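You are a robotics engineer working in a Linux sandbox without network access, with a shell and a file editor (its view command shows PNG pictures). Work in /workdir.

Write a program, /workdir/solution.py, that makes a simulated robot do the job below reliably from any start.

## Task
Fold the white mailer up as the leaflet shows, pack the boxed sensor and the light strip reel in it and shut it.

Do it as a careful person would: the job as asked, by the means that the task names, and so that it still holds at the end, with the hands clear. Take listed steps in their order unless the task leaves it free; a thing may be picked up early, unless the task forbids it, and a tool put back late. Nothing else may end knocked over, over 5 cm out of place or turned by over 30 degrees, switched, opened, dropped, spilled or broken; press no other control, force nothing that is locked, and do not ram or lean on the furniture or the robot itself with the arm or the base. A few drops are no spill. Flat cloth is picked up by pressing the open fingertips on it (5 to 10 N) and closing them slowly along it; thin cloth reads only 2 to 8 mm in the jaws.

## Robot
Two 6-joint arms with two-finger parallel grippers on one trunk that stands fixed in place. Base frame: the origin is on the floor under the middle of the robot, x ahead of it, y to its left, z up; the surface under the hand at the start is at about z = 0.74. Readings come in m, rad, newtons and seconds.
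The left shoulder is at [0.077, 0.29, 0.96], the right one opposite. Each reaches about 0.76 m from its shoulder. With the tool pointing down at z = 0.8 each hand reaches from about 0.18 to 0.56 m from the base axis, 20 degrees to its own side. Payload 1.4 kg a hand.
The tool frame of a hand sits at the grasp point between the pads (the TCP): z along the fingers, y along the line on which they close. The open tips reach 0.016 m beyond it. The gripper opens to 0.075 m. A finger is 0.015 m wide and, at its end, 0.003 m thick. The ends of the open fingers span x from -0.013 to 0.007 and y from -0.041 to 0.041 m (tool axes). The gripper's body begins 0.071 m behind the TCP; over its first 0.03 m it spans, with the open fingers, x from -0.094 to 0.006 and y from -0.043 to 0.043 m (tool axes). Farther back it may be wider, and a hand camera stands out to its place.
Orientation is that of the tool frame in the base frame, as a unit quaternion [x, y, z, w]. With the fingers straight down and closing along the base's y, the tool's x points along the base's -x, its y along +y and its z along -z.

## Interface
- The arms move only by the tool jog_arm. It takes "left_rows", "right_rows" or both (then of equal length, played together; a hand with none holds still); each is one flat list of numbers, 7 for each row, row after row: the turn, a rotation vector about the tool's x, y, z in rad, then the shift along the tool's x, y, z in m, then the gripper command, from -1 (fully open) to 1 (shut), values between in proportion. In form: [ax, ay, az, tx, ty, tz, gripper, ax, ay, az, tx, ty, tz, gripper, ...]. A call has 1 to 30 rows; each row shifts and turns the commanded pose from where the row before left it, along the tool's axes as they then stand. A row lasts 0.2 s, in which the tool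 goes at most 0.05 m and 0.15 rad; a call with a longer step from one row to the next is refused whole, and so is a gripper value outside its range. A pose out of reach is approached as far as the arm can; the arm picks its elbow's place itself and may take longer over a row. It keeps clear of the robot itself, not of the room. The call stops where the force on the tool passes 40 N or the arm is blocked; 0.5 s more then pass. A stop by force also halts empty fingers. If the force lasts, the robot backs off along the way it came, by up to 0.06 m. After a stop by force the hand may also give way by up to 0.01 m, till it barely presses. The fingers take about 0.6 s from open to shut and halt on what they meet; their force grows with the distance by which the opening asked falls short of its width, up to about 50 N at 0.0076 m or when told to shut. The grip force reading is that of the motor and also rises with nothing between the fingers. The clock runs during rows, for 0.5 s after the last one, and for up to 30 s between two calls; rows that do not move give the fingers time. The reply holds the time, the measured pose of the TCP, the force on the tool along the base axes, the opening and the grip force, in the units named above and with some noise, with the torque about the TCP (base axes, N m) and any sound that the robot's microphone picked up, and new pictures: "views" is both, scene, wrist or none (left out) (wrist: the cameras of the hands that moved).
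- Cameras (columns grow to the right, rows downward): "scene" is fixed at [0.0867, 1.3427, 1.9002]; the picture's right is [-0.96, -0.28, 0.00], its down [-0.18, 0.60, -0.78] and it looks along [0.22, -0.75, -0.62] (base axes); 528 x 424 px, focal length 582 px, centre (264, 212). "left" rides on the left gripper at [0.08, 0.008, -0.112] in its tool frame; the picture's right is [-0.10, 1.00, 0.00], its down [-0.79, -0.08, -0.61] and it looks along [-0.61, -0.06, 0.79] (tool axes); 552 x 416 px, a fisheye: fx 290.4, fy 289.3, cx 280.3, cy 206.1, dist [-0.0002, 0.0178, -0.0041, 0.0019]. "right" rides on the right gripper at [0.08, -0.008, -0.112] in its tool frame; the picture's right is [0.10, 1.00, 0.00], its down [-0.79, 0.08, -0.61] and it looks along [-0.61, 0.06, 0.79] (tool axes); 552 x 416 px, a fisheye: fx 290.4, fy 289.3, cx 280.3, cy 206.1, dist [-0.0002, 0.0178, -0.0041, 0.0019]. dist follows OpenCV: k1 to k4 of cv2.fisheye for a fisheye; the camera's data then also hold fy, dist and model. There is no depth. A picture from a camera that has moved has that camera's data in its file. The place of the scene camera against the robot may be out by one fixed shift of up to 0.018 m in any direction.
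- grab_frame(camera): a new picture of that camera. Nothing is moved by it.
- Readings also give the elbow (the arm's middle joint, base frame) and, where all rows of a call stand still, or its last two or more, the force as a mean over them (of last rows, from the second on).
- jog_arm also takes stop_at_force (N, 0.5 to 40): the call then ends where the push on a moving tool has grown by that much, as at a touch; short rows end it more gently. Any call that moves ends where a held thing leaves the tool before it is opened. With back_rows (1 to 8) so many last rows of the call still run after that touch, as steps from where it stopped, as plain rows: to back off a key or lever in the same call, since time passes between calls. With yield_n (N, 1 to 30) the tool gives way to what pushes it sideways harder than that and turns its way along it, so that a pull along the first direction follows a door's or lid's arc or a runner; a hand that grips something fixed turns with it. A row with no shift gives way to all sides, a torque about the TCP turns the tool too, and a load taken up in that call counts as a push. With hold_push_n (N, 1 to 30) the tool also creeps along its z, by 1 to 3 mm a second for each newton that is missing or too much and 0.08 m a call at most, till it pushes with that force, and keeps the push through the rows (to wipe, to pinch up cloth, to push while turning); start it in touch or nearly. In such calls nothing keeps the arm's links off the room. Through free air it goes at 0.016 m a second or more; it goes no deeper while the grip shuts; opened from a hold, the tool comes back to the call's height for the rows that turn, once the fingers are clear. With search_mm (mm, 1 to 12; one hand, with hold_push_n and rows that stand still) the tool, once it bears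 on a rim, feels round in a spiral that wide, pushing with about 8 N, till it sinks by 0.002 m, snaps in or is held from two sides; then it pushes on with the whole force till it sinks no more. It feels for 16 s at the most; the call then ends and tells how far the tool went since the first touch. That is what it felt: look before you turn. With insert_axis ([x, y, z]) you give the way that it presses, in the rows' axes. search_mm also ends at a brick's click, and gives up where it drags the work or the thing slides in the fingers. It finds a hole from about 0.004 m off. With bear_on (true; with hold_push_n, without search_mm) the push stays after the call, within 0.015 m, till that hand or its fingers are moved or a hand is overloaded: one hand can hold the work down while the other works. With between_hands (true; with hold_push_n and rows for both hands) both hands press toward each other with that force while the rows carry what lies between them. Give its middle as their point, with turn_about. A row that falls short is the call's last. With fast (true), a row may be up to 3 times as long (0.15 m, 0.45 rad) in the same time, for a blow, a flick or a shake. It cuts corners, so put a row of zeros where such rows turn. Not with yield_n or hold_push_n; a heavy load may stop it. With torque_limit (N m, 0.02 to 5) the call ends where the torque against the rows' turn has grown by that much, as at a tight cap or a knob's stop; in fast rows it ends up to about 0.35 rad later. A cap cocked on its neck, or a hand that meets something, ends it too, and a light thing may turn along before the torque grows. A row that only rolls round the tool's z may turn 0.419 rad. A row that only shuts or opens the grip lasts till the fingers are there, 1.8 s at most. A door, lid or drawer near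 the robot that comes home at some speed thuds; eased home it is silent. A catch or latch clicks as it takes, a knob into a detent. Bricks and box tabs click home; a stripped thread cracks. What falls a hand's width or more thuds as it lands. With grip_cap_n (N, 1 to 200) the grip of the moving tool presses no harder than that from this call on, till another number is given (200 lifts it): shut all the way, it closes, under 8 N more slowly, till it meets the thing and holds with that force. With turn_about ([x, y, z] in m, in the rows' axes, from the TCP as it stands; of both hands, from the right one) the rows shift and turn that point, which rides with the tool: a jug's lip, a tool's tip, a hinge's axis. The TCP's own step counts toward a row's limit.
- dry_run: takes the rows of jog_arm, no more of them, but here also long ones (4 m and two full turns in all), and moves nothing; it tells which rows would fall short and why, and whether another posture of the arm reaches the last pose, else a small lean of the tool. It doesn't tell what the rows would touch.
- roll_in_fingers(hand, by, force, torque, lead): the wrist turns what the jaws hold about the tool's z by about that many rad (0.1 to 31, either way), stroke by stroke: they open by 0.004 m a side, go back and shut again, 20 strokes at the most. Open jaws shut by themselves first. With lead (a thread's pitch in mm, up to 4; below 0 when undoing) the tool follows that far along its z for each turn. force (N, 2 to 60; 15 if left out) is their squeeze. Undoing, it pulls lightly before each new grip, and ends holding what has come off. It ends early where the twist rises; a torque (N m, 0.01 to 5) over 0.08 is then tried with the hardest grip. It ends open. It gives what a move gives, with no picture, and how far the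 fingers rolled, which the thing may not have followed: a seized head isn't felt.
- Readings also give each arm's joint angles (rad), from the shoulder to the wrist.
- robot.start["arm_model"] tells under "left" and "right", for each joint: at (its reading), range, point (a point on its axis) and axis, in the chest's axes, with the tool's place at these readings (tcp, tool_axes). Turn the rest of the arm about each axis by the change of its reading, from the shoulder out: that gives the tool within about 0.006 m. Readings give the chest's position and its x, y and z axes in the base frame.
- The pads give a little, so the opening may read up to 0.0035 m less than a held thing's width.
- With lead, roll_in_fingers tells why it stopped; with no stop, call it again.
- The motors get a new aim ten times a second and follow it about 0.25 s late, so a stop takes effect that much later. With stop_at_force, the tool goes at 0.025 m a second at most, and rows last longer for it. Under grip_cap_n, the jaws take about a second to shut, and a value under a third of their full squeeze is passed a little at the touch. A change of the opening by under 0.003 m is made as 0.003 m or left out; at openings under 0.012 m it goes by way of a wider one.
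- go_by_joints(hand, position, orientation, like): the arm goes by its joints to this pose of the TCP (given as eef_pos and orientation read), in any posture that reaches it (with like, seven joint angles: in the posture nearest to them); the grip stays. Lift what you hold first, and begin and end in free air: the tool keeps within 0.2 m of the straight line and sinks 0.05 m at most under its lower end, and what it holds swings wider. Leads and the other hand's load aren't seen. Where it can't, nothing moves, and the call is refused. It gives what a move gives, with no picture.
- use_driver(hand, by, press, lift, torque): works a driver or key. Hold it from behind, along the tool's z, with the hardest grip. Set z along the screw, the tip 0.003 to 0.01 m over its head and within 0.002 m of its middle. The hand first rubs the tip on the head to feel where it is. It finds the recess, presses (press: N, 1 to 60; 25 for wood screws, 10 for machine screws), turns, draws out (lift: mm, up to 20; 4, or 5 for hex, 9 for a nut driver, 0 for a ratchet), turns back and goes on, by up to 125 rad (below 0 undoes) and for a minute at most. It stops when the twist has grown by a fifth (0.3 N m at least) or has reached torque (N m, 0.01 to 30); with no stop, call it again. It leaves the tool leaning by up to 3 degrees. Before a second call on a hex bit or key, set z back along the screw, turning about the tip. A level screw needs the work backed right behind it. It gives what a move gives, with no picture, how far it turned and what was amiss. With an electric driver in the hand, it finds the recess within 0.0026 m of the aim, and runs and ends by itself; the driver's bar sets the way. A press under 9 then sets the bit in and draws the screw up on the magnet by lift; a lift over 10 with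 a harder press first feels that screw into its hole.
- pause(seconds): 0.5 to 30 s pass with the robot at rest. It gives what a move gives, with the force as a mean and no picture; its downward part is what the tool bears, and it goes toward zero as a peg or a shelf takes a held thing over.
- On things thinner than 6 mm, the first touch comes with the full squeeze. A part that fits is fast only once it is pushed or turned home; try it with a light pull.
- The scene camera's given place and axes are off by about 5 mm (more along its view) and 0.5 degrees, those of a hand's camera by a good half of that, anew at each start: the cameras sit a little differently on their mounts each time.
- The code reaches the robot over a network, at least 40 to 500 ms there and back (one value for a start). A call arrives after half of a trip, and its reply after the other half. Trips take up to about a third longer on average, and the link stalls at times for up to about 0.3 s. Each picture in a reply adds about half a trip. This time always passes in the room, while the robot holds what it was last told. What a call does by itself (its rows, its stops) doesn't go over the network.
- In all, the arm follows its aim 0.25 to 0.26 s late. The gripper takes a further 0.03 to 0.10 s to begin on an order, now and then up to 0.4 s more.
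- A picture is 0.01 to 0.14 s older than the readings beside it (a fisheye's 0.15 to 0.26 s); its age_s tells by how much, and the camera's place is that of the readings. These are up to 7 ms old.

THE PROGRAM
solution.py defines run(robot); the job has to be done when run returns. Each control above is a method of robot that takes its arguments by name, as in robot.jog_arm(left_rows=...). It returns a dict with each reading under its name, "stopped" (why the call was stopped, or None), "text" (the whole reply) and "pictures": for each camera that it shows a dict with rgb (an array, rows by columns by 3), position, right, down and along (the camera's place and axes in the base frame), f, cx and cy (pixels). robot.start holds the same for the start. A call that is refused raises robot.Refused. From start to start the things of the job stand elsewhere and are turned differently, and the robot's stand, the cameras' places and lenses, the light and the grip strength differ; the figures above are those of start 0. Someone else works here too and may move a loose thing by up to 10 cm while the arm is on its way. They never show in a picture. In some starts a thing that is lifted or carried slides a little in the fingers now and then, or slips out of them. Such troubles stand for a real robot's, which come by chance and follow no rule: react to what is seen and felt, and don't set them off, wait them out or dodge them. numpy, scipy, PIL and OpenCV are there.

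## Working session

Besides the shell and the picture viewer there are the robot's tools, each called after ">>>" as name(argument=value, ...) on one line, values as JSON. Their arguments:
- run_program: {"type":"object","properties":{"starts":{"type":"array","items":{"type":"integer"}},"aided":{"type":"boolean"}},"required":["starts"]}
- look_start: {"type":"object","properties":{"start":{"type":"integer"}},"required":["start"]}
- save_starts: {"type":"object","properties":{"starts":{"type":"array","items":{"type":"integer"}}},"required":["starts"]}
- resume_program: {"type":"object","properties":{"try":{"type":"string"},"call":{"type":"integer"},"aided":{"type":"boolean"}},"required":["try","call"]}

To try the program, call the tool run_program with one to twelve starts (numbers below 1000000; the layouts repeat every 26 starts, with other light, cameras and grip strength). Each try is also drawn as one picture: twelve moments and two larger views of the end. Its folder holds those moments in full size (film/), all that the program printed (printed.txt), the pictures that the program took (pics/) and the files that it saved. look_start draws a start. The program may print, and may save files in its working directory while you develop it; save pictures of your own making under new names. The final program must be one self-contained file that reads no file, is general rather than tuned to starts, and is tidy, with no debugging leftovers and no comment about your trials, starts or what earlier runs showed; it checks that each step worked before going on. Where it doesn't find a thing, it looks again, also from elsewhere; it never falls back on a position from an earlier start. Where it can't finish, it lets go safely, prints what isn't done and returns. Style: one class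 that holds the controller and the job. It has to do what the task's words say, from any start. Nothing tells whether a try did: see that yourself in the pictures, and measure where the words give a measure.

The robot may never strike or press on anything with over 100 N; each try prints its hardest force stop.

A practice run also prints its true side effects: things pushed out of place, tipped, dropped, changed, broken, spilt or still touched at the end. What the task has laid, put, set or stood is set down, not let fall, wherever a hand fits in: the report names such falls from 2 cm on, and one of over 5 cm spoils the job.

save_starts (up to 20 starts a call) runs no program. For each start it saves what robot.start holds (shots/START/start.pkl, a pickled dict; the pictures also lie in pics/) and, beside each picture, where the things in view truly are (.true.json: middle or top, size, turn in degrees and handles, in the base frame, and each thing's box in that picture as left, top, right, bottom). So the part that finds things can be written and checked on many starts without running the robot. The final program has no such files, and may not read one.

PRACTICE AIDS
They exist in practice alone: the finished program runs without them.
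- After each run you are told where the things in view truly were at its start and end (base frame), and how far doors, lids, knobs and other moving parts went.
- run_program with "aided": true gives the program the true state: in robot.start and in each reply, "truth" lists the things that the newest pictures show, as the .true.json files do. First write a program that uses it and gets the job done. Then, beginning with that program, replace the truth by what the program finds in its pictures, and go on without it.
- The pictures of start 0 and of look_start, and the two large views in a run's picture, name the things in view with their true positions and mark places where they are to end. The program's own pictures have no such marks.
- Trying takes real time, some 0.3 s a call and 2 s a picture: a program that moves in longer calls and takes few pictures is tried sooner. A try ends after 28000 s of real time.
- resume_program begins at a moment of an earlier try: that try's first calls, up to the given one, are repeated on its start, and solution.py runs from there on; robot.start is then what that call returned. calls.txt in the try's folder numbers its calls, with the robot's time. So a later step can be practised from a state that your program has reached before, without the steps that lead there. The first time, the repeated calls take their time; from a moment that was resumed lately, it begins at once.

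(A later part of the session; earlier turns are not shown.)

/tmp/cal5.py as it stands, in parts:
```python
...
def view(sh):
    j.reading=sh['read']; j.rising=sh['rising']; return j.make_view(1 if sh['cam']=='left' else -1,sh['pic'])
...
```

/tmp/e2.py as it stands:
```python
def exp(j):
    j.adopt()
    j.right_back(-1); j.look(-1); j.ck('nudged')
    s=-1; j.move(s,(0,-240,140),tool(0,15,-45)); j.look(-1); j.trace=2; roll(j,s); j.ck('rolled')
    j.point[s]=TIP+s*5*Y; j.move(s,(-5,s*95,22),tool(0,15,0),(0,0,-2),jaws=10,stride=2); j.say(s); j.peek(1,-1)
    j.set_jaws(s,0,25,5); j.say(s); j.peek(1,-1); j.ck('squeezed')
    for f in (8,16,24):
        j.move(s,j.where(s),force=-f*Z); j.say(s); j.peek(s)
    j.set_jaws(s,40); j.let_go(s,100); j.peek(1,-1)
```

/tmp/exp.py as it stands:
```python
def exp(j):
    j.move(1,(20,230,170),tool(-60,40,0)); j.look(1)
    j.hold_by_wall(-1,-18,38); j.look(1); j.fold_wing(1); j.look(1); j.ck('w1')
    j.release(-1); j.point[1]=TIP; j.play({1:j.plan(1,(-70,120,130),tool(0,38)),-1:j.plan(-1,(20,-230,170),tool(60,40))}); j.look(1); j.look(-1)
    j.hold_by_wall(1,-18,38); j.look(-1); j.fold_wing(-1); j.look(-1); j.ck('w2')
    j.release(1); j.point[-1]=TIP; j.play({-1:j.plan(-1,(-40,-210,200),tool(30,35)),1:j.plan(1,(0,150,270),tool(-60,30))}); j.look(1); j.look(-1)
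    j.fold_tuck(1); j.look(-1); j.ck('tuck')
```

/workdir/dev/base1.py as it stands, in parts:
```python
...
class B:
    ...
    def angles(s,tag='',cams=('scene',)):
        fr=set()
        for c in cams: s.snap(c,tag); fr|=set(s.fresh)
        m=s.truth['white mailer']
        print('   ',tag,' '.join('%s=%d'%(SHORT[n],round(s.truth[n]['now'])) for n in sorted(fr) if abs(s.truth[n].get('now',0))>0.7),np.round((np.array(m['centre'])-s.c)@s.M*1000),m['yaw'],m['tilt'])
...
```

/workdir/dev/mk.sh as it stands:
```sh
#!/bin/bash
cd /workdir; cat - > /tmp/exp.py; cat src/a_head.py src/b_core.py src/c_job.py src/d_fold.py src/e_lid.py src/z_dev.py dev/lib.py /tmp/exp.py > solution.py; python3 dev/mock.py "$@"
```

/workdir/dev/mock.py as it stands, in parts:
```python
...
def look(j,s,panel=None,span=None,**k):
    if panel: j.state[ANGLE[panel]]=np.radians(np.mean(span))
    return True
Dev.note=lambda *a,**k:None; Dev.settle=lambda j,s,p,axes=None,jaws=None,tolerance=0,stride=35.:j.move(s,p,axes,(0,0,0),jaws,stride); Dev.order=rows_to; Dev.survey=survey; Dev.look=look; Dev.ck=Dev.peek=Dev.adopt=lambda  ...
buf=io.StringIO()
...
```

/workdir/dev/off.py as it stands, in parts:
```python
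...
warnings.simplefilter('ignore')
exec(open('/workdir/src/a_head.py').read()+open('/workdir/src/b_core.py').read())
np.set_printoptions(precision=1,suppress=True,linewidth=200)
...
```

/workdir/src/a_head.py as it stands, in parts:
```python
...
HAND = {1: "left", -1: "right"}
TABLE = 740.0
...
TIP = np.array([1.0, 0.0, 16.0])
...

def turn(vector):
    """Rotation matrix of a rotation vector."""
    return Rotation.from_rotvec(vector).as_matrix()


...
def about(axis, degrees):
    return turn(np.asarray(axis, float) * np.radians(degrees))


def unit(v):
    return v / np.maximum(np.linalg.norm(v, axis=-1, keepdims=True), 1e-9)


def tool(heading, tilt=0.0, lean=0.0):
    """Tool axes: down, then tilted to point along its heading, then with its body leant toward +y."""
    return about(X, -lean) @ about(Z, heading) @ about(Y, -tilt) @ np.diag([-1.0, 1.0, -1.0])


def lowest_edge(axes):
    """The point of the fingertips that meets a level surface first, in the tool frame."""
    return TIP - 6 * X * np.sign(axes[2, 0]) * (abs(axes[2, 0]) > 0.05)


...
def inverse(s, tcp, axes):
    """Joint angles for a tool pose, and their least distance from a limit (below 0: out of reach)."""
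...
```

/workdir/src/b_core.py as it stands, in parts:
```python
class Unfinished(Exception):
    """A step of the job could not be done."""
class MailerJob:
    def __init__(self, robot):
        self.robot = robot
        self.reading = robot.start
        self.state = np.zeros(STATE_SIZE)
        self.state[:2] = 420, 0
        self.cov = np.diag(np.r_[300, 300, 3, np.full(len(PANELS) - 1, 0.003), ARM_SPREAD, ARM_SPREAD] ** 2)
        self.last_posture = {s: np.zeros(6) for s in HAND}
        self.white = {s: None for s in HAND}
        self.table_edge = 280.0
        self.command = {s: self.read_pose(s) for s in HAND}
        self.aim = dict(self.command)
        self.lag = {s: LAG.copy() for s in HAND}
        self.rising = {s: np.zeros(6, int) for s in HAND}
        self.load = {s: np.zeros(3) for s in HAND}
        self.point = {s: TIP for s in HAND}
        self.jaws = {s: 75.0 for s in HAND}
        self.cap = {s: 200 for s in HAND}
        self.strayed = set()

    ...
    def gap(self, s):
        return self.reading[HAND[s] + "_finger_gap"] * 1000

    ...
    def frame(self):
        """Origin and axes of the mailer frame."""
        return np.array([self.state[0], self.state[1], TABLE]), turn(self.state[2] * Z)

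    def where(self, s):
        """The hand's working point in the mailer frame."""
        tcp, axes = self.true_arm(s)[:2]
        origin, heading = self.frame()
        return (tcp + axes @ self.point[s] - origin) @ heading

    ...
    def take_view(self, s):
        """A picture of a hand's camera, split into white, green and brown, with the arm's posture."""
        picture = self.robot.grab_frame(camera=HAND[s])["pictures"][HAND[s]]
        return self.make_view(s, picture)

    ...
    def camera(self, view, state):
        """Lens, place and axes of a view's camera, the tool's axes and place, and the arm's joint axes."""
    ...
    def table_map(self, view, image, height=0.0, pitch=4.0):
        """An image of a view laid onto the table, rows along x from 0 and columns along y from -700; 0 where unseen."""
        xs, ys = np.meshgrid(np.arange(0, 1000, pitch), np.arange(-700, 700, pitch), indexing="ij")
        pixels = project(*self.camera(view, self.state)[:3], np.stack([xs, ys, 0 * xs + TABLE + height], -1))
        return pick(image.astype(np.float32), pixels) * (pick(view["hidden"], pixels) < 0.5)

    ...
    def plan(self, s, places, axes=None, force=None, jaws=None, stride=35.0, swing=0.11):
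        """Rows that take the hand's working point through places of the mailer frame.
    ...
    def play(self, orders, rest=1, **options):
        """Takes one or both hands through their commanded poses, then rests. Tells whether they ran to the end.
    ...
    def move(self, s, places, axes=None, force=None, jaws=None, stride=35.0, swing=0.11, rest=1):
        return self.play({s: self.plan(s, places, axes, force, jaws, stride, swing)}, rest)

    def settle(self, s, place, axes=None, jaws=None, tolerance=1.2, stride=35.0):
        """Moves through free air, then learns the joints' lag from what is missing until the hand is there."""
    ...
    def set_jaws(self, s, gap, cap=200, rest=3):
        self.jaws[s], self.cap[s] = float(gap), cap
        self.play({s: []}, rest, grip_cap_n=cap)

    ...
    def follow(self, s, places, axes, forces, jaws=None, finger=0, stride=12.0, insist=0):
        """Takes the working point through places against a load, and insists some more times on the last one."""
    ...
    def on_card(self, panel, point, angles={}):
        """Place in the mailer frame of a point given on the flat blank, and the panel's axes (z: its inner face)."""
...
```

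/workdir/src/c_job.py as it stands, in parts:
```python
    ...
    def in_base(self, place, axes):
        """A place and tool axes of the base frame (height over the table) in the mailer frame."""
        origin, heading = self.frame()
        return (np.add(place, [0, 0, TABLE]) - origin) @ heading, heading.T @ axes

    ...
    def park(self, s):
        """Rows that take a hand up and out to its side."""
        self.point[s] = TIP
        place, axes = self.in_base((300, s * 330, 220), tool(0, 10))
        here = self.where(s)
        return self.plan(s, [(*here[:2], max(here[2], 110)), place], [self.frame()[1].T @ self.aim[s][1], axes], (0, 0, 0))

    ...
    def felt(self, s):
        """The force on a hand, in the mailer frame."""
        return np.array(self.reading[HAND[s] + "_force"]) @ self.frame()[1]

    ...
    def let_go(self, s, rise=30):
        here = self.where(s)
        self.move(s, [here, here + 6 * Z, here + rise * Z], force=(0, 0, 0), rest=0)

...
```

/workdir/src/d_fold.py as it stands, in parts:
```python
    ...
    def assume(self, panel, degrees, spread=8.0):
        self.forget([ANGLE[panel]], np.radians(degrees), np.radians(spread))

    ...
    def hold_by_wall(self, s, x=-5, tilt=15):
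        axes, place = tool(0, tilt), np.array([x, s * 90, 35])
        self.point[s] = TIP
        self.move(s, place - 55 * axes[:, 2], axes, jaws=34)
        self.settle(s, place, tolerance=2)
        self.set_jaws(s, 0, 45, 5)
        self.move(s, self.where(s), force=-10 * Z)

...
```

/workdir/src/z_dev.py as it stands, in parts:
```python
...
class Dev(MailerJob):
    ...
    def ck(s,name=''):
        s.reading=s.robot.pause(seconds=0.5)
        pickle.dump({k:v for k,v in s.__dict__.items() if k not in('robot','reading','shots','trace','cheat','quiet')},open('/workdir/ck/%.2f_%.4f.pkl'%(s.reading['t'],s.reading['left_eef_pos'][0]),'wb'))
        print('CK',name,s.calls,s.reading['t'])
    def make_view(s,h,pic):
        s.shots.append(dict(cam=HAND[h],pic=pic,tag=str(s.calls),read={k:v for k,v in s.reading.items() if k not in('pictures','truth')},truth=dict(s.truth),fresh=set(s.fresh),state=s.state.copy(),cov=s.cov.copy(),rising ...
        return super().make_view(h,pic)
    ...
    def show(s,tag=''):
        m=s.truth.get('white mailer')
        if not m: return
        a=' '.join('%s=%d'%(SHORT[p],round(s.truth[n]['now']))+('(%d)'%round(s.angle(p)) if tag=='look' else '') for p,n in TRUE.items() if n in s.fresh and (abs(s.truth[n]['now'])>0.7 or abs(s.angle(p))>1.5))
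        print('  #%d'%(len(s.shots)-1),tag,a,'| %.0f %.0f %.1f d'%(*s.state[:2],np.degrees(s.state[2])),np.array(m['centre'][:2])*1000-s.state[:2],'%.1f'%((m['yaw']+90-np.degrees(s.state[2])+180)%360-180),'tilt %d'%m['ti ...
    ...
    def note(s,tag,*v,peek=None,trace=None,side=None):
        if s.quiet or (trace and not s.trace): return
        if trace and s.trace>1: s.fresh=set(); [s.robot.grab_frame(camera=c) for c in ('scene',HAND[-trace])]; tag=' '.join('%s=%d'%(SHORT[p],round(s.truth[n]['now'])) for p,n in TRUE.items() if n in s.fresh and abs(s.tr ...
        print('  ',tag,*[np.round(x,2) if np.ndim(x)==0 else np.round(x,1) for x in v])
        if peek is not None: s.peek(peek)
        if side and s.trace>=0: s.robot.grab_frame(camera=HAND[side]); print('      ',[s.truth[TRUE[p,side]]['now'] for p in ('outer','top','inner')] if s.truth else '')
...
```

View /tmp/m.png

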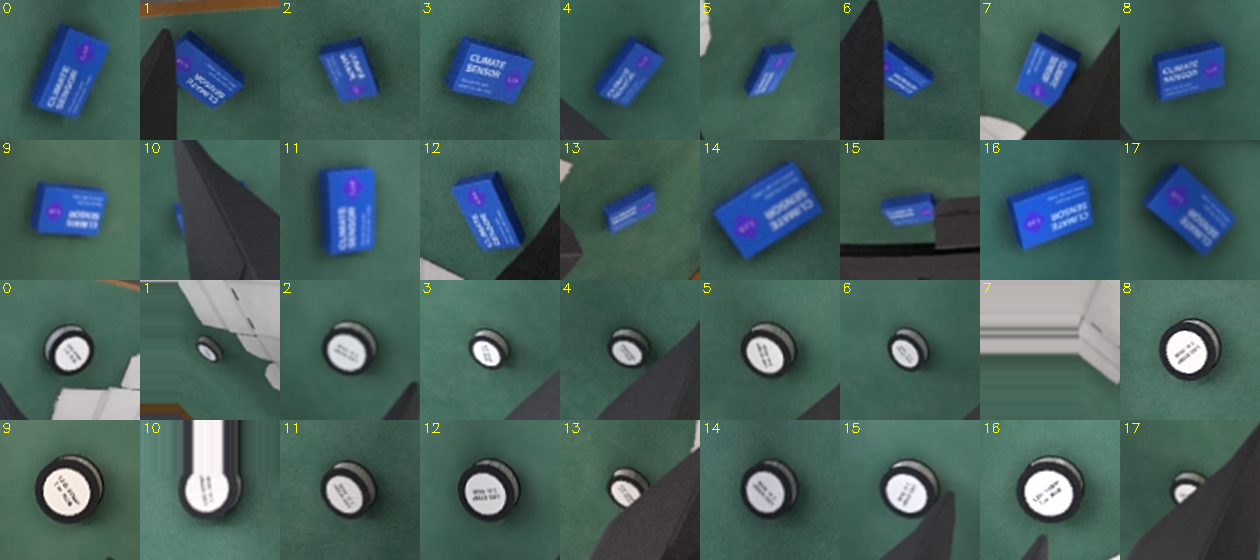

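```bash
cd /workdir; cat > src/f_pack.py <<'E'

    # ---------------------------------------------------------------- the sensor and the reel

    def spot_reel(self, view, floor):
        """Where a black ring round a white label shows, and how clearly."""
        height = floor + ITEMS["reel"]["height"]
        seen, light, green = (self.table_map(view, image, height, 2) for image in (1 + 0 * view["green"], view["rgb"][..., 1], view["green"]))
        offset = 2 * np.mgrid[-22:23, -22:23]
        radius, sector = np.hypot(*offset), np.floor(np.arctan2(*offset) / np.pi * 4) % 8

        def mean(image, mask):
            share = cv2.filter2D(seen, -1, mask / mask.sum())
            return np.where(share > 0.6, cv2.filter2D(image, -1, mask / mask.sum()) / np.maximum(share, 0.6), np.nan)

        ring = np.array([mean(light + green / 2, (abs(radius - 24) < 2.5) & (sector == k)) for k in range(8)])
        around = np.array([mean(light + green / 2, (abs(radius - 39) < 4) & (sector == k)) for k in range(8)])
        label = mean(np.minimum(light, 0.9) - green / 2, radius < 17)
        darkest = np.nan_to_num(ring).sum(0) / np.maximum(np.isfinite(ring).sum(0), 1)
        score = np.nan_to_num(label - (darkest + np.nan_to_num(ring).max(0)) / 2) * ((around > ring + 0.15).sum(0) >= 5)
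        row, column = np.unravel_index(score.argmax(), score.shape)
        return (np.array([2.0 * row, 2.0 * column - 700, 0]), score.max()) if score.max() > 0.2 else None

    def spot_sensor(self, view, floor):
        """Where the outline of a blue carton fits, and how well."""
        red, green, blue = np.moveaxis(view["rgb"], 2, 0)
        item = ITEMS["sensor"]
        seen, blueness = (self.table_map(view, image, floor + item["height"], 2) for image in (1 + 0 * red, blue - (red + 3 * green) / 4))
        density = cv2.blur(((blueness > 0.2) * 1.0)[:420], (25, 25))
        if density.max() < 0.3:
            return None
        row, column = np.clip(np.unravel_index(density.argmax(), density.shape), 50, (450, 650))
        seen, blueness = (image[row - 50:row + 50, column - 50:column + 50] for image in (seen, blueness))
        solid = np.zeros((100, 100), np.float32)
        cv2.fillConvexPoly(solid, cv2.convexHull(cv2.findNonZero(np.uint8(blueness > 0.42 * np.percentile(blueness, 96)))), 1)
        eye = self.camera(view, self.state)[1]
        foot = (eye[:2] - [2 * row, 2 * column - 700]) * item["height"] / (eye[2] - TABLE - floor)
        best = 0, None
        for heading in np.radians(np.arange(-90, 90, 2)):
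            corners = np.array([(x, y) for x in (-40, 40) for y in (-25, 25)]) @ turn(heading * Z)[:2, :2].T
            shape = np.zeros((81, 81), np.float32)
            cv2.fillConvexPoly(shape, cv2.convexHull(np.int32((np.r_[corners, corners + foot][:, ::-1] / 2 + 40) * 16)), 1, shift=4)
            score = cv2.filter2D((2 * solid - 1) * seen, -1, shape, borderType=cv2.BORDER_CONSTANT) / max(shape.sum(), solid.sum())
            i, j = np.unravel_index(score.argmax(), score.shape)
            if score.max() > best[0]:
                best = score.max(), np.array([2.0 * (row - 50 + i), 2.0 * (column - 50 + j) - 700, heading])
        return best[::-1] if best[0] > 0.45 else None

    def spot(self, name, view, floor=0.0):
        """The pose (x, y, heading) in the base frame of an item that lies flat, and a score, or None."""
        return (self.spot_sensor if name == "sensor" else self.spot_reel)(view, floor)

    def find_table_edge(self, views):
        """The x at which the green table top begins in front of the robot."""
        green = np.max([self.table_map(view, view["green"] > 0.55) for view in views], axis=0)[:, 75:275] > 0.5
        rows = np.flatnonzero(green.sum(1) > 25)
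        return 4.0 * rows[0] + 4 if len(rows) else self.table_edge
E
python3 - <<'E'
import re
p='/workdir/src/a_head.py'; s=open(p).read()
s=s.replace('''

def turn(vector):''','''
# What is packed: height, width across the jaws, reach from its middle, and the y of its place in the mailer.
ITEMS = {"sensor": dict(height=19, width=50, radius=47, slot=34), "reel": dict(height=17, width=56, radius=28, slot=-34)}


def turn(vector):''',1)
open(p,'w').write(s)
E
sed -i 's#src/e_lid.py src/z_dev.py#src/e_lid.py src/f_pack.py src/z_dev.py#' dev/mk.sh
cat > dev/titems.py <<'E'
import json,pickle,time,numpy as np,warnings
exec(''.join(open('/workdir/src/%s.py'%n).read() for n in('a_head','b_core','c_job','d_fold','e_lid','f_pack')))
np.set_printoptions(precision=2,suppress=True,linewidth=200)
class R: pass
for st in range(26):
    r=R(); r.start=pickle.load(open('/workdir/shots/%d/start.pkl'%st,'rb')); j=MailerJob(r); T={}
    for c in('scene','left','right'):
        for t in json.load(open('/workdir/shots/%d/pics/000_%s.true.json'%(st,c)))['things']: T[t['name']]=t
    V=[j.make_view(s,r.start['pictures'][HAND[s]]) for s in HAND]; out='%2d e%3.0f'%(st,j.find_table_edge(V)); t0=time.time()
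    for n,k in(('sensor','boxed sensor'),('reel','light strip reel')):
        for v in V:
            f=j.spot(n,v); p=np.array(T[k]['centre'][:2])*1000
            out+=' | '+('%4.0f %4.0f %3.0f %.2f'%(*(f[0][:2]-p),(np.degrees(f[0][2])-T[k]['yaw']+90)%180-90 if n=='sensor' else 0,f[1]) if f else '-'.center(18))
    print(out,'%.1f'%(time.time()-t0))
E
python3 dev/titems.py
```

```text
 0 e284 |   -9  -23  -3 0.71 |         -          |  -25  552   0 0.83 |   15   -6   0 0.52 1.7
 1 e336 |    9   -7   0 0.61 |         -          | -127  596   0 0.64 |         -          1.7
 2 e224 |   -8   12  -1 0.78 |  -24  -28   3 0.68 |   96  703   0 0.75 |   76  651   0 0.80 1.8
 3 e220 |    1    2   0 0.91 |  -25   -2   2 0.46 |  -97  790   0 0.82 |   17    2   0 0.42 1.8
 4 e264 |  -23    6  -1 0.78 |  -13  -58   3 0.58 | -117  735   0 0.75 | -101  665   0 0.75 1.8
 5 e316 |         -          |  -28    3   4 0.79 |         -          |   56  640   0 0.95 1.9
 6 e244 |         -          |   -4  -13   4 0.80 |   57  804   0 0.63 |   73  784   0 0.93 1.8
 7 e324 |    5   -1   2 0.53 |         -          |  -77  610   0 0.41 |         -          1.6
 8 e212 |  -34   -9   1 0.70 |   38    7  -5 0.96 |   68  613   0 0.75 |  140  631   0 0.91 1.8
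 9 e212 |    3   -5  -2 0.80 |         -          |   10  645   0 0.96 |   12   -1   0 0.62 1.7
10 e216 |         -          |  -26  -28  -8 0.70 |         -          |  207  575   0 0.81 1.6
11 e228 |  -26  -18  -3 0.72 |         -          | -151  800   0 0.94 |  -13  -12   0 0.54 1.7
12 e284 |   12   26   0 0.66 |   10   32  -2 0.66 |   -1  658   0 0.83 |   -5   14   0 0.60 1.8
13 e308 |         -          |   14   41   3 0.92 |         -          |   25  741   0 0.91 1.7
14 e236 |   -8   -5   7 0.83 |   18   49  -1 0.63 |  -38  597   0 1.05 |   -6  639   0 1.27 1.8
15 e324 |         -          |   42   17  -8 0.92 |         -          |  283  680   0 0.92 1.6
16 e220 |  -19  -12   7 0.77 |         -          |  -68  515   0 0.92 |    4    5   0 0.65 1.7
17 e196 |  -19    1  -2 0.81 |  -25   -5   8 0.73 | -216  631   0 0.90 | -224  617   0 0.85 1.7
18 e224 |   -2   -8   2 0.83 |         -          |   61  692   0 0.95 |   21   30   0 0.55 1.6
19 e292 |         -          |   50   81  -4 0.84 |         -          |  161  810   0 1.09 1.7
20 e212 |    4   19   0 0.96 |         -          |   98  732   0 0.93 |  -16    2   0 0.57 1.7
21 e232 |   -1   -7   2 0.84 |   -1    9  -6 0.84 |   24  584   0 0.87 |   26  598   0 0.78 1.8
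22 e348 |   24   -5   2 0.54 |         -          |  114  818   0 0.87 |   22  -10   0 0.50 1.7
23 e208 |    1   17   4 0.97 |         -          |  -20  741   0 0.95 |         -          1.6
24 e176 |         -          |   -7   18   2 0.53 |         -          |  -23  661   0 0.79 1.7
25 e200 |  -17   -3  -6 0.81 |         -          | -112  641   0 0.88 |         -          1.7
```

```bash
cd /workdir; python3 - <<'E'
p='/workdir/src/f_pack.py'; s=open(p).read()
a=s.index('        seen, light, green ='); b=s.index('        offset = 2')
s=s[:a]+'''        seen, light, white = (self.table_map(view, image, height, 2) for image in (1 + 0 * view["green"], view["rgb"].max(2), view["rgb"].min(2)))
'''+s[b:]
s=s.replace("mean(light + green / 2, (abs(radius - 24)","mean(2 * light - white, (abs(radius - 24)").replace("mean(light + green / 2, (abs(radius - 39)","mean(2 * light - white, (abs(radius - 39)").replace("mean(np.minimum(light, 0.9) - green / 2, radius < 17)","mean(np.minimum(2 * white - light, 0.9), radius < 17)").replace("ring + 0.15","ring + 0.08")
open(p,'w').write(s)
E
python3 dev/titems.py | cut -c1-8,50-
```

```text
 0 e284  |   15  -28   0 0.35 |   15   -8   0 0.50 1.7
 1 e336  |         -          |         -          1.7
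 2 e224  |         -          |   -2  -11   0 0.48 1.8
 3 e220  |         -          |   17    2   0 0.42 1.8
 4 e264  |         -          |         -          1.9
 5 e316  |         -          |   -8    6   0 0.55 1.8
 6 e244  |         -          |   13  -16   0 0.40 1.9
 7 e324  |         -          |         -          1.7
 8 e212  |    8  -15   0 0.32 |  -12    1   0 0.58 1.7
 9 e212  |  -10  -17   0 0.28 |   12   -1   0 0.55 1.7
10 e216  |         -          |  -23  -11   0 0.42 1.7
11 e228  |         -          |  -13  -12   0 0.51 1.6
12 e284  |         -          |   -5   14   0 0.60 1.7
13 e308  |         -          |         -          1.7
14 e236  |         -          |   14   25   0 0.54 1.9
15 e324  |         -          |   -9    2   0 0.54 1.7
16 e220  |         -          |    4    5   0 0.58 1.7
17 e196  |         -          |         -          1.8
18 e224  |         -          |   21   28   0 0.52 1.6
19 e292  |         -          |    3   24   0 0.53 1.8
20 e212  |         -          |  -16    2   0 0.54 1.6
21 e232  |   -6   -4   0 0.34 |    0    4   0 0.57 1.7
22 e348  |         -          |   22  -10   0 0.49 1.6
23 e208  |         -          |         -          1.6
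24 e176  |         -          |  -17    7   0 0.47 1.7
25 e200  |  -26    7   0 0.36 |         -          1.7
```

```bash
cd /workdir; cat >> src/f_pack.py <<'E'

    def grasp_for(self, name, pose):
        """The hand, the tool's heading in the base frame and the margin of reach for taking an item."""
        s = 1 if pose[1] > 0 else -1
        headings = np.degrees(pose[2]) + np.array([-180, 0, 180]) if name == "sensor" else np.arange(-60, 61, 15)

        def merit(heading):
            axes = tool(heading, CARRY_TILT)
            reach = min(inverse(s, [*pose[:2], TABLE + 20] - back * axes[:, 2], axes)[1] for back in (0, 100))
            camera = pose[0] + (axes @ [105, 0, -145])[0]
            return min(reach, (camera - 130) / 200, 0.5) - abs(heading) / 1000

        heading = max(headings, key=merit)
        return s, heading, merit(heading)

    def seek(self, name):
        """Looks for an item where it was last seen, then over the rest of the table."""
        side = np.sign(self.items[name][1] if name in self.items else ITEMS[name]["slot"])
        spots = [self.items[name][:2]] if name in self.items else []
        spots += [(x, s * y) for s in (side, -side) for x, y in ((430, 330), (300, 300), (560, 420), (330, 480), (500, 150))]
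        for x, y in spots:
            s = 1 if y > 0 else -1
            self.clear_for(s)
            self.point[s] = TIP
            self.move(s, *self.in_base((np.clip(x - 30, 290, 480), y, 210), tool(0, np.clip((x - 290) / 8, 3, 35))), (0, 0, 0), 75, rest=2)
            found = self.spot(name, self.take_view(s))
            if found:
                self.items[name] = found[0]
                return
        raise Unfinished(f"the {name} is not to be seen")

    def clear_for(self, s):
        """Lifts a hand, and sends the other one out of its way."""
        self.point[s] = TIP
        self.play({-s: self.park(-s), s: self.plan(s, np.maximum(self.where(s), [-np.inf, -np.inf, 120]), force=(0, 0, 0))}, rest=0)

    def pull_near(self, s, name):
        """Slides an item that is too far to take toward the shoulder, under the fingertips."""
        x, y = self.items[name][:2]
        heading = np.degrees(np.arctan2(y - 300 * s, x - 60))
        place, axes = self.in_base((x, y, ITEMS[name]["height"]), tool(heading, 50))
        way = unit(axes[:, 2] * [-1, -1, 0])
        self.point[s] = lowest_edge(axes)
        self.settle(s, [place + 70 * Z, place + 10 * Z], axes, 22, tolerance=3)
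        self.move(s, place, force=-6 * Z, stride=4, rest=0)
        self.follow(s, [place + step * way for step in range(15, 150, 20)], axes, 3 * way - 6 * Z)
        self.items[name][:2] = (self.frame()[0] + self.frame()[1] @ self.where(s))[:2]
        self.let_go(s, 80)

    def holds(self, s, name):
        return abs(self.gap(s) - ITEMS[name]["width"] + 1.5) < 6

    def take(self, name):
        """Finds an item and takes it just off the table. Gives the hand that holds it."""
        known = False
        for _ in range(10):
            if not known:
                self.seek(name)
            pose = self.items[name]
            s, heading, margin = self.grasp_for(name, pose)
            if margin < 0.1:
                self.pull_near(s, name)
                known = False
                continue
            self.point[s] = TIP
            place, axes = self.in_base((*pose[:2], 0), tool(heading, CARRY_TILT))
            self.settle(s, place + 30 * Z - 60 * axes[:, 2], axes, 75, tolerance=4)
            found = self.spot(name, self.take_view(s))
            self.note("spotted", pose, found[0] if found else 0)
            known = found is not None
            if not known:
                continue
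            self.items[name] = found[0]
            if np.linalg.norm(found[0][:2] - pose[:2]) > 12 or abs(np.sin(found[0][2] - pose[2])) > 0.15:
                continue
            heading += np.degrees(np.arctan(np.tan(found[0][2] - pose[2])))
            place, axes = self.in_base((*found[0][:2], 5), tool(heading, CARRY_TILT))
            place += 6 * unit(axes[:, 2] * [1, 1, 0])
            self.settle(s, [place - 35 * axes[:, 2], place], axes, tolerance=2, stride=15)
            self.set_jaws(s, 0, 12, 8)
            self.move(s, place + 14 * Z, stride=8)
            self.note("taken", self.gap(s), self.where(s) - place, peek=s)
            if self.holds(s, name):
                return s
            self.set_jaws(s, 75)
            known = False
        raise Unfinished(f"the {name} could not be taken")

    def carry(self, s, name, places, axes, stride=25.0):
        """Carries an item through places for as long as it stays in the jaws, and sets it down at the last one."""
        for place, own in zip(places, np.broadcast_to(axes, (len(places), 3, 3))):
            if not self.holds(s, name):
                break
            self.move(s, place, own, stride=stride, rest=0)
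            self.items[name] = np.r_[(self.frame()[0] + self.frame()[1] @ self.where(s))[:2], 0]
        held = self.holds(s, name)
        if held:
            self.move(s, places[-1], force=-3 * Z, stride=5, rest=2)
            self.note("down", self.where(s), self.felt(s), self.gap(s), peek=s)
            self.set_jaws(s, ITEMS[name]["width"] + 9, rest=4)
        back = self.frame()[1].T @ self.aim[s][1][:, 2]
        self.move(s, self.where(s) + np.array([25 * Z, 95 * Z - 35 * back]), force=(0, 0, 0))
        return held

    def pack(self, name):
        s, slot = self.take(name), ITEMS[name]["slot"]
        level, leaning = tool(0, CARRY_TILT), tool(0, CARRY_TILT, -np.sign(slot) * 8)
        self.move(s, (-10, s * 200, 22), level, rest=1)
        self.look(s)
        places = [(-10, s * 160, 88), (-6, slot * 0.7, 88), (0, slot * 0.8, 55), (6, slot, 22), (8, slot, 11)]
        return self.carry(s, name, places, [level, level, leaning, leaning, leaning])
E
python3 - <<'E'
p='/workdir/src/a_head.py'; s=open(p).read()
s=s.replace('''slot=-34)}
''','''slot=-34)}
CARRY_TILT = 32
''',1); open(p,'w').write(s)
p='/workdir/src/b_core.py'; s=open(p).read()
s=s.replace("        self.table_edge = 280.0\n","        self.table_edge = 280.0\n        self.items = {}\n"); open(p,'w').write(s)
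p='/workdir/dev/mock.py'; s=open(p).read()
s=s.replace("Dev.note=lambda","Dev.take_view=lambda j,s:None; Dev.spot=lambda j,n,v,f=0:(np.array({'sensor':[352,436,.1],'reel':[461,-386,0.]}[n]),1); Dev.holds=lambda *a:True; Dev.note=lambda"); open(p,'w').write(s)
E
bash dev/mk.sh ck617.6 <<'E'
def exp(j):
    j.pack('sensor'); j.look(1); j.show(); print(j.truth['boxed sensor']); j.pack('reel'); j.look(-1); print(j.truth['light strip reel']); j.ck('packed')
E
cat > /tmp/ik.py <<'E'
exec(open('/workdir/src/a_head.py').read())
np.set_printoptions(precision=0,suppress=True,linewidth=200)
def q_(s,p,A,hd=0,x=402):
    H=about(Z,hd); q,m=inverse(s,np.array([x,0,740])+H@(p-A@TIP),H@A); return np.degrees(q),m
print('wing')
for flip in(0,1):
  for t in(45,55,65):
    for lean in(-15,0):
      print(flip,t,lean,[ '%.2f'%min(q_(1,np.array(p),about(Y,-lean)@tool(-90,t)@about(Z,180*flip),hd)[1] for p in((70,124,125),(25,100,125),(57,50,125))) for hd in(-6,0,6)],q_(1,np.array((25,100,125)),about(Y,-lean)@tool(-90,t)@about(Z,180*flip))[0])
print('tuck')
for t in(60,70,80,90):
  for flip in (0,1):
    print(t,flip,[[ '%.1f'%q_(1,np.array([57-35*np.sin(np.radians(a)),58,175+35*np.cos(np.radians(a))]),about(Y,-a)@tool(-90,t)@about(Z,180*flip),hd)[1] for a in(-15,0,30,60,90,120,140,160)] for hd in(-5,5)])
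E
python3 /tmp/ik.py
```

```text
mock t=52
wing
0 45 -15 ['0.04', '0.28', '0.48'] [ 14.  38.  83.  59.  43. -70.]
0 45 0 ['0.54', '0.72', '0.79'] [ 16.  25. 103.  37.  47. -68.]
0 55 -15 ['0.09', '0.36', '0.55'] [ 11.  36.  90.  53.  34. -71.]
0 55 0 ['0.55', '0.59', '0.61'] [ 12.  25. 107.  31.  37. -70.]
0 65 -15 ['0.10', '0.39', '0.39'] [  8.  36.  96.  46.  24. -72.]
0 65 0 ['0.40', '0.41', '0.43'] [  8.  27. 111.  25.  26. -71.]
1 45 -15 ['0.17', '0.19', '0.05'] [ 6. 40. 95. 54. 44. 98.]
1 45 0 ['0.32', '0.18', '0.04'] [  6.  32. 109.  34.  45.  99.]
1 55 -15 ['0.20', '0.17', '-0.00'] [ 4. 42. 99. 49. 34. 96.]
1 55 0 ['0.34', '0.17', '0.01'] [  4.  35. 110.  29.  35.  97.]
1 65 -15 ['0.19', '0.10', '-0.13'] [  2.  45. 102.  43.  24.  96.]
1 65 0 ['0.33', '0.12', '-0.09'] [  2.  40. 111.  23.  25.  96.]
tuck
60 0 [['0.2', '0.5', '0.6', '0.5', '-0.2', '-0.8', '-1.0', '-1.0'], ['0.5', '0.6', '0.8', '0.4', '-0.3', '-0.9', '-1.0', '-1.0']]
60 1 [['0.3', '0.3', '0.4', '0.4', '0.0', '-0.6', '-0.9', '-1.0'], ['0.0', '0.0', '0.1', '0.3', '-0.1', '-0.7', '-0.9', '-1.0']]
70 0 [['0.3', '0.3', '0.4', '0.5', '-0.2', '-0.7', '-0.9', '-1.0'], ['0.3', '0.4', '0.6', '0.4', '-0.3', '-0.7', '-0.9', '-0.9']]
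70 1 [['0.3', '0.3', '0.3', '0.4', '0.1', '-0.5', '-0.7', '-1.0'], ['-0.1', '-0.1', '0.1', '0.3', '-0.0', '-0.5', '-0.7', '-0.9']]
80 0 [['0.1', '0.2', '0.2', '0.2', '-0.1', '-0.6', '-0.7', '-0.9'], ['0.2', '0.3', '0.4', '0.4', '-0.2', '-0.6', '-0.7', '-0.7']]
80 1 [['0.1', '0.1', '0.2', '0.2', '0.2', '-0.3', '-0.5', '-0.8'], ['-0.6', '-0.4', '-0.1', '0.2', '0.1', '-0.2', '-0.4', '-0.5']]
90 0 [['0.0', '0.0', '0.0', '0.0', '0.0', '-0.1', '-0.4', '-0.7'], ['0.2', '0.2', '0.2', '0.1', '-0.1', '-0.2', '-0.4', '-0.7']]
90 1 [['-0.8', '-1.1', '-0.6', '-0.0', '0.0', '0.0', '0.0', '0.0'], ['-0.8', '-1.1', '-0.6', '-0.0', '0.2', '0.2', '0.2', '0.2']]
```

>>> resume_program(try="074_start11", call=513, aided=true)

```text
start 11: the program ran to its end; ended at 683 s after 50 calls; force stops 0; side effects: none; picture: runs/075_start11/film.png
truly, at the start (base frame, m): white mailer middle [0.413, 0.002, 0.741], turned -74.0 degrees; boxed sensor middle [0.352, 0.436, 0.749], turned -175.0 degrees; white mailer inside top [0.417, 0.003, 0.743], turned -74.0 degrees; light strip reel middle [0.461, -0.386, 0.748], turned -156.0 degrees; white mailer right front ear middle [0.36, -0.132, 0.741], turned to -0.0 degrees (shut 90.0, open 0.0); white mailer right outer wall middle [0.447, -0.118, 0.741], turned to -0.0 degrees (shut 90.0, open 0.0); white mailer right wall top middle [0.456, -0.152, 0.741], turned to 0.0 degrees (shut 90.0, open 0.0); white mailer right inner wall middle [0.465, -0.185, 0.741], turned to 0.0 degrees (shut 90.0, open 0.0); white mailer left inner wall middle [0.361, 0.189, 0.741], turned to 0.0 degrees (shut 90.0, open 0.0); white mailer left wall top middle [0.37, 0.156, 0.741], turned to 0.0 degrees (shut 90.0, open 0.0); white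 mailer front wall middle [0.329, -0.021, 0.741], turned to 0.0 degrees (shut 90.0, open 0.0); white mailer left outer wall middle [0.379, 0.123, 0.741], turned to -0.0 degrees (shut 90.0, open 0.0); white mailer left front ear middle [0.299, 0.09, 0.741], turned to -0.0 degrees (shut 90.0, open 0.0); white mailer left back ear middle [0.466, 0.136, 0.741], turned to 0.0 degrees (shut 90.0, open 0.0); white mailer right back ear middle [0.527, -0.085, 0.741], turned to 0.0 degrees (shut 90.0, open 0.0); white mailer back wall middle [0.498, 0.026, 0.741], turned to -0.0 degrees (shut 90.0, open 0.0)
truly, at the end (base frame, m): white mailer middle [0.404, -0.011, 0.741], turned -95.0 degrees; boxed sensor middle [0.405, 0.032, 0.752], turned 174.0 degrees; white mailer inside top [0.408, -0.012, 0.743], turned -95.0 degrees; light strip reel middle [0.403, -0.049, 0.751], turned -161.0 degrees; white mailer lid middle [0.478, -0.018, 0.857], turned to -17.1 degrees (shut 90.0, open 0.0); white mailer right wall top middle [0.396, -0.101, 0.805], turned to 84.4 degrees (shut 90.0, open 0.0); white mailer right lid wing middle [0.469, -0.123, 0.857], turned to -0.5 degrees (shut 90.0, open 0.0); white mailer front wall middle [0.347, -0.006, 0.773], turned to 89.2 degrees (shut 90.0, open 0.0); white mailer tuck flap middle [0.504, -0.021, 0.935], turned to -0.0 degrees (shut 90.0, open 0.0); white mailer right inner wall middle [0.396, -0.097, 0.774], turned to 94.9 degrees (shut 90.0, open 0.0); white mailer right outer wall middle [0.395, -0.105, 0.773], turned to 89.6 degrees (shut 90.0, open 0.0); white mailer back wall middle [0.461, -0.017, 0.773], turned to 89.1 degrees (shut 90.0, open 0.0); white mailer left wall top middle [0.413, 0.078, 0.804], turned to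 93.0 degrees (shut 90.0, open 0.0); white mailer left lid wing middle [0.478, 0.085, 0.86], turned to 26.1 degrees (shut 90.0, open 0.0); white mailer left inner wall middle [0.412, 0.075, 0.773], turned to 86.4 degrees (shut 90.0, open 0.0); white mailer left outer wall middle [0.413, 0.082, 0.773], turned to 89.6 degrees (shut 90.0, open 0.0)
truly, parts that move: white mailer right front ear turns from 90 (shut) to 0 (open) degrees: -0 at the start, -74.6 to 156.1 on the way, 89.5 at the end; white mailer right outer wall turns from 90 (shut) to 0 (open) degrees: -0 at the start, -7.6 to 90.4 on the way, 89.6 at the end; white mailer right wall top turns from 90 (shut) to 0 (open) degrees: 0 at the start, -0.1 to 87.2 on the way, 84.4 at the end; white mailer right inner wall turns from 90 (shut) to 0 (open) degrees: 0 at the start, 0 to 108.2 on the way, 94.9 at the end; white mailer left inner wall turns from 90 (shut) to 0 (open) degrees: 0 at the start, 0 to 106.2 on the way, 86.4 at the end; white mailer left wall top turns from 90 (shut) to 0 (open) degrees: 0 at the start, -0.3 to 98.3 on the way, 93 at the end; white mailer front wall turns from 90 (shut) to 0 (open) degrees: 0 at the start, 0 to 160.1 on the way, 89.2 at the end; white mailer left outer wall turns from 90 (shut) to 0 (open) degrees: -0 at the start, -0.1 to 90.4 on the way, 89.6 at the end
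   spotted [354.  438.    0.1] [358. 442.   0.]
   taken 50.0 [ 0.8 -1.3 15.6]
  #3  F=89 B=89 Lfe=90 Lbe=90 Lo=90 Lt=93 Li=86 Rfe=90 Rbe=90 Ro=90 Rt=84 Ri=95 | 410 -7 -5.7 d [-5.1 -4. ] -0.3 
  #4 look F=89(89) B=89(89) LID=-17(-17) Lfe=90(90) Lbe=90(90) Lo=90(90) Lt=93(93) Li=86(86) Lw=26(26) Rfe=90(90) Ri=95(95) | 409 -5 -4.9 d [-3.6 -6.2] -1.1 
   down [ 6.9 35.6  9.3] [-0.8 -0.3  5.1] 49.9
  #5  F=89 B=89 LID=-17 Lfe=90 Lbe=90 Lo=90 Lt=93 Li=86 Rfe=90 Rbe=90 Ro=90 Ri=95 | 409 -5 -4.9 d [-4.6 -6.2] -0.1 
  #6 look F=89(89) B=89(89) LID=-17(-17) Lfe=90(90) Lbe=90(90) Lo=90(90) Lt=93(93) Li=86(86) Lw=26(26) Rt=84(84) Ri=95(95) | 407 -8 -5.2 d [-2.8 -2.5] 0.2 
  #6  F=89 B=89 LID=-17 Lfe=90 Lbe=90 Lo=90 Lt=93 Li=86 Lw=26 Rt=84 Ri=95 | 407 -8 -5.2 d [-2.8 -2.5] 0.2 
{'name': 'boxed sensor', 'centre': [0.405, 0.032, 0.752], 'size': [0.08, 0.05, 0.019], 'yaw': 174.0, 'tilt': 0, 'foot_top_z': [0.743, 0.762]}
   spotted [ 464. -384.    0.] [ 466. -382.    0.]
   taken 55.1 [ 0.1  0.2 12.6]
  #9  F=89 B=89 Lfe=90 Lbe=90 Lo=90 Lt=93 Li=86 Lw=26 Rfe=90 Rbe=90 Ro=90 Rt=84 Ri=95 | 407 -8 -5.2 d [-2.8 -2.5] 0.2 
  #10 look F=89(89) B=89(89) LID=-17(-17) Lfe=90(90) Li=86(86) Rfe=90(90) Rbe=90(90) Ro=90(90) Rt=84(84) Ri=95(95) | 410 -11 -6.2 d [-6.1  0.5] 1.2 
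   down [  7.  -32.8  11.3] [-0.1  0.4  5.2] 55.1
  #11  F=89 B=89 LID=-17 Lfe=90 Lbe=90 Lo=90 Li=86 Rfe=90 Rbe=90 Ro=90 Rt=84 Ri=95 | 410 -11 -6.2 d [-6.1  0.5] 1.2 
  #12 look F=89(89) B=89(89) LID=-17(-17) Lt=93(93) Lw=26(26) Rfe=90(90) Rbe=90(90) Ro=90(89) Rt=84(84) Ri=95(95) | 404 -11 -5.5 d [ 0.3 -0.2] 0.5 
{'name': 'light strip reel', 'centre': [0.403, -0.049, 0.751], 'size': [0.056, 0.056, 0.017], 'yaw': -161.0, 'tilt': 0, 'foot_top_z': [0.743, 0.76]}
CK packed 563 683.0
```

```bash
cd /workdir; cat > /tmp/ik.py <<'E'
exec(open('/workdir/src/a_head.py').read())
import itertools
np.set_printoptions(precision=0,suppress=True,linewidth=200)
def q_(s,p,A,hd=0,x=402):
    H=about(Z,hd); q,m=inverse(s,np.array([x,0,740])+H@(p-A@TIP),H@A); return m
V=list(itertools.product((-6,6),(395,420)))
print('wing')
for flip in(0,1):
  res=[]
  for t,h,lean in itertools.product((45,55,65,80) if flip else (78,85),(-105,-100,-95,-90,-80,-75),(-10,0,10)):
      A=about(Y,-lean)@tool(h,t)@about(Z,180*flip)
      res.append((round(min(q_(1,np.array(p),A,*v) for p in((85,124,122),(35,100,125),(66,50,122)) for v in V),2),t,h,lean))
  print(flip,sorted(res)[::-1][:8])
print('tuck')
for flip in(0,1):
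 for t in(0,30,45,60,70):
  for th in(-20,-35):
    o=[]
    for a in(-10,60,70,80,90):
        T=np.radians(th if a>0 else -10); p=np.array([56.5-110*np.sin(T)-35*np.sin(np.radians(a)),50,65+110*np.cos(T)+35*np.cos(np.radians(a))])
        o.append('%.2f'%min(q_(1,p,about(Y,-a)@tool(-90,t)@about(Z,180*flip),*v) for v in V))
    print(flip,t,th,*o)
E
python3 /tmp/ik.py
```

```text
wing
0 [(np.float64(0.26), 78, -75, -10), (np.float64(0.25), 78, -75, 10), (np.float64(0.25), 78, -75, 0), (np.float64(0.21), 78, -80, -10), (np.float64(0.2), 78, -80, 0), (np.float64(0.19), 78, -80, 10), (np.float64(0.17), 85, -75, 0), (np.float64(0.17), 85, -75, -10)]
1 [(np.float64(0.3), 45, -100, 10), (np.float64(0.28), 55, -100, 10), (np.float64(0.24), 45, -105, 10), (np.float64(0.18), 55, -95, 10), (np.float64(0.18), 45, -95, 10), (np.float64(0.18), 45, -95, 0), (np.float64(0.17), 55, -95, 0), (np.float64(0.14), 65, -95, 10)]
tuck
0 0 -20 -0.95 0.72 0.59 0.49 0.03
0 0 -35 -0.95 0.75 0.64 0.47 0.04
0 30 -20 -0.55 0.65 0.53 0.21 -0.18
0 30 -35 -0.55 0.70 0.59 0.20 -0.16
0 45 -20 -0.35 0.54 0.44 0.10 -0.24
0 45 -35 -0.35 0.60 0.44 0.09 -0.23
0 60 -20 0.08 0.50 0.35 0.04 -0.24
0 60 -35 0.08 0.59 0.33 0.04 -0.21
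0 70 -20 0.31 0.45 0.28 0.03 -0.20
0 70 -35 0.31 0.44 0.28 0.05 -0.17
1 0 -20 -0.68 -0.03 0.09 0.26 -0.17
1 0 -35 -0.68 0.02 0.13 0.28 -0.15
1 30 -20 -0.27 0.22 0.30 0.12 -0.25
1 30 -35 -0.27 0.24 0.31 0.11 -0.22
1 45 -20 0.06 0.27 0.34 0.11 -0.18
1 45 -35 0.06 0.28 0.35 0.12 -0.15
1 60 -20 -0.02 0.27 0.34 0.15 -0.06
1 60 -35 -0.02 0.29 0.35 0.18 -0.03
1 70 -20 -0.20 0.25 0.33 0.19 0.03
1 70 -35 -0.20 0.26 0.33 0.23 0.07
```

```bash
cd /workdir; cat > src/e_lid.py <<'E'

    # ---------------------------------------------------------------- shutting

    def back_out(self, s, distance, **options):
        """Draws a hand back along its fingers."""
        self.move(s, self.where(s) - distance * self.frame()[1].T @ self.aim[s][1][:, 2], force=(0, 0, 0), **options)

    def tuck_path(self, s, steps, push):
        """Places, tool axes and forces with which jaws that hold the tuck flap give it and the lid these angles."""
        path = []
        for lid, tuck in steps:
            place = self.on_card("tuck", (264, s * 53, 0), {"lid": lid, "tuck": tuck})[0]
            slope = max(lid + tuck, 0)
            path.append((place, about(Y, -slope) @ tool(-s * 90, np.interp(slope, [0, 75], [64, 52])), push * about(Y, -lid) @ X))
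        return zip(*path)

    def fold_tuck(self, s):
        lid, tuck = self.angle("lid"), self.angle("tuck")
        (place,), (axes,), _ = self.tuck_path(s, [(lid, tuck)], 0)
        self.point[s] = TIP
        self.move(s, place - 60 * axes[:, 2], axes, (0, 0, 0), 56)
        self.settle(s, place, tolerance=3)
        self.set_jaws(s, 0, 45, 5)
        self.note("gap", self.gap(s))
        self.move(s, *self.tuck_path(s, [(np.interp(a, [tuck, 115], [lid, -38]), a) for a in np.linspace(tuck, 115, 6)[1:]], 3.5), swing=0.1, rest=6)
        self.note("peak", self.where(s), peek=-s)
        self.move(s, *self.tuck_path(s, [(-22, 88), (-6, 62)], 0), swing=0.14)
        self.assume("tuck", 60)
        self.assume("lid", -10)
        self.set_jaws(s, 30)
        self.back_out(s, 60)

    def fold_wing(self, s):
        """The front finger swings a wing round, the rear one passes behind the lid, and the jaws crease the wing against it."""
        start, lid, path = self.angle(("wing", s)), self.angle("lid"), []
        for angle in [start - 18, start] + [a for a in (22, 44, 66, 86, 104, 120, 134) if a > start + 8]:
            bent = {"lid": np.interp(angle - start, [0, 20], [lid, max(lid, 3)]), ("wing", s): angle}
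            place, card = self.on_card(("wing", s), (181, s * 124, -3.5), bent)
            path.append((place, card[:, 2] * (3.5 if angle > start else 0), np.interp(angle, [20, 80, 104, 134], [30, 62, 60, 44])))
        places, forces, gaps = zip(*path)
        axes = about(Y, -9) @ tool(-s * 99, 52) @ about(Z, 180)
        self.point[s] = TIP + s * gaps[0] / 2 * Y
        self.move(s, places[0] - 50 * axes[:, 2], axes, (0, 0, 0), gaps[0])
        self.settle(s, places[0], tolerance=3)
        self.follow(s, places[1:], axes, forces[1:], gaps[1:], finger=s)
        self.note("swung", places[-1] - self.where(s), peek=s)
        rear = self.on_card("lid", (181, s * 46, -1.5), {"lid": 3})[0]
        self.point[s] = TIP - s * 10 * Y
        self.move(s, rear, force=(0, -s * 2, 0), jaws=20, stride=3)
        self.set_jaws(s, 0, 20, 10)
        self.note("creased", self.gap(s), self.where(s), peek=s)
        self.point[s] = TIP - s * 37 * Y
        self.move(s, rear + 10 * X, force=(0, 0, 0), jaws=74, stride=8)
        self.back_out(s, 75)
        self.assume(("wing", s), 88, 5)
        self.assume("lid", min(lid + 3, 0), 5)
E
bash dev/mk.sh ck683.0 <<'E'
def roll_over(j,s,place,start,end):
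    j.point[s]=TIP; j.move(s,[place]*3,[start@about(Z,a) for a in np.linspace(0,end,4)[1:]],swing=0.14,rest=0)
def exp(j):
    j.point={1:TIP,-1:TIP}
    j.play({1:j.plan(1,(20,200,250),tool(-70,50)),-1:j.plan(-1,(-60,-110,130),tool(0,38))}); j.look(1)
    j.hold_by_wall(-1,-18,38); j.look(1); j.fold_tuck(1); j.move(1,(40,200,200),tool(-70,50),jaws=75); j.look(1); j.ck('tuck')
    roll_over(j,1,(60,200,180),tool(-80,50),180); j.look(1)
    j.fold_wing(1); j.look(1); j.ck('w1')
E
```

```text
4:hold_by_wall r Rfe=1 Ro=1 Rt=1 Ri=1
5:roll_over l ik=-104 cmdik=0
6:fold_wing l Lw=1 LID=1
6:fold_wing/back_out l Lw=1 LID=5
mock t=53
```

```bash
cd /workdir; sed -i 's/tool(-80,50),180)/tool(-80,50),-180)/' /tmp/exp.py; cp /tmp/exp.py /tmp/e2.py; bash dev/mk.sh ck683.0 < /tmp/e2.py
```

```text
4:hold_by_wall r Rfe=1 Ro=1 Rt=1 Ri=1
6:fold_wing l Lw=1 LID=1
6:fold_wing/back_out l Lw=1 LID=5
mock t=49
```

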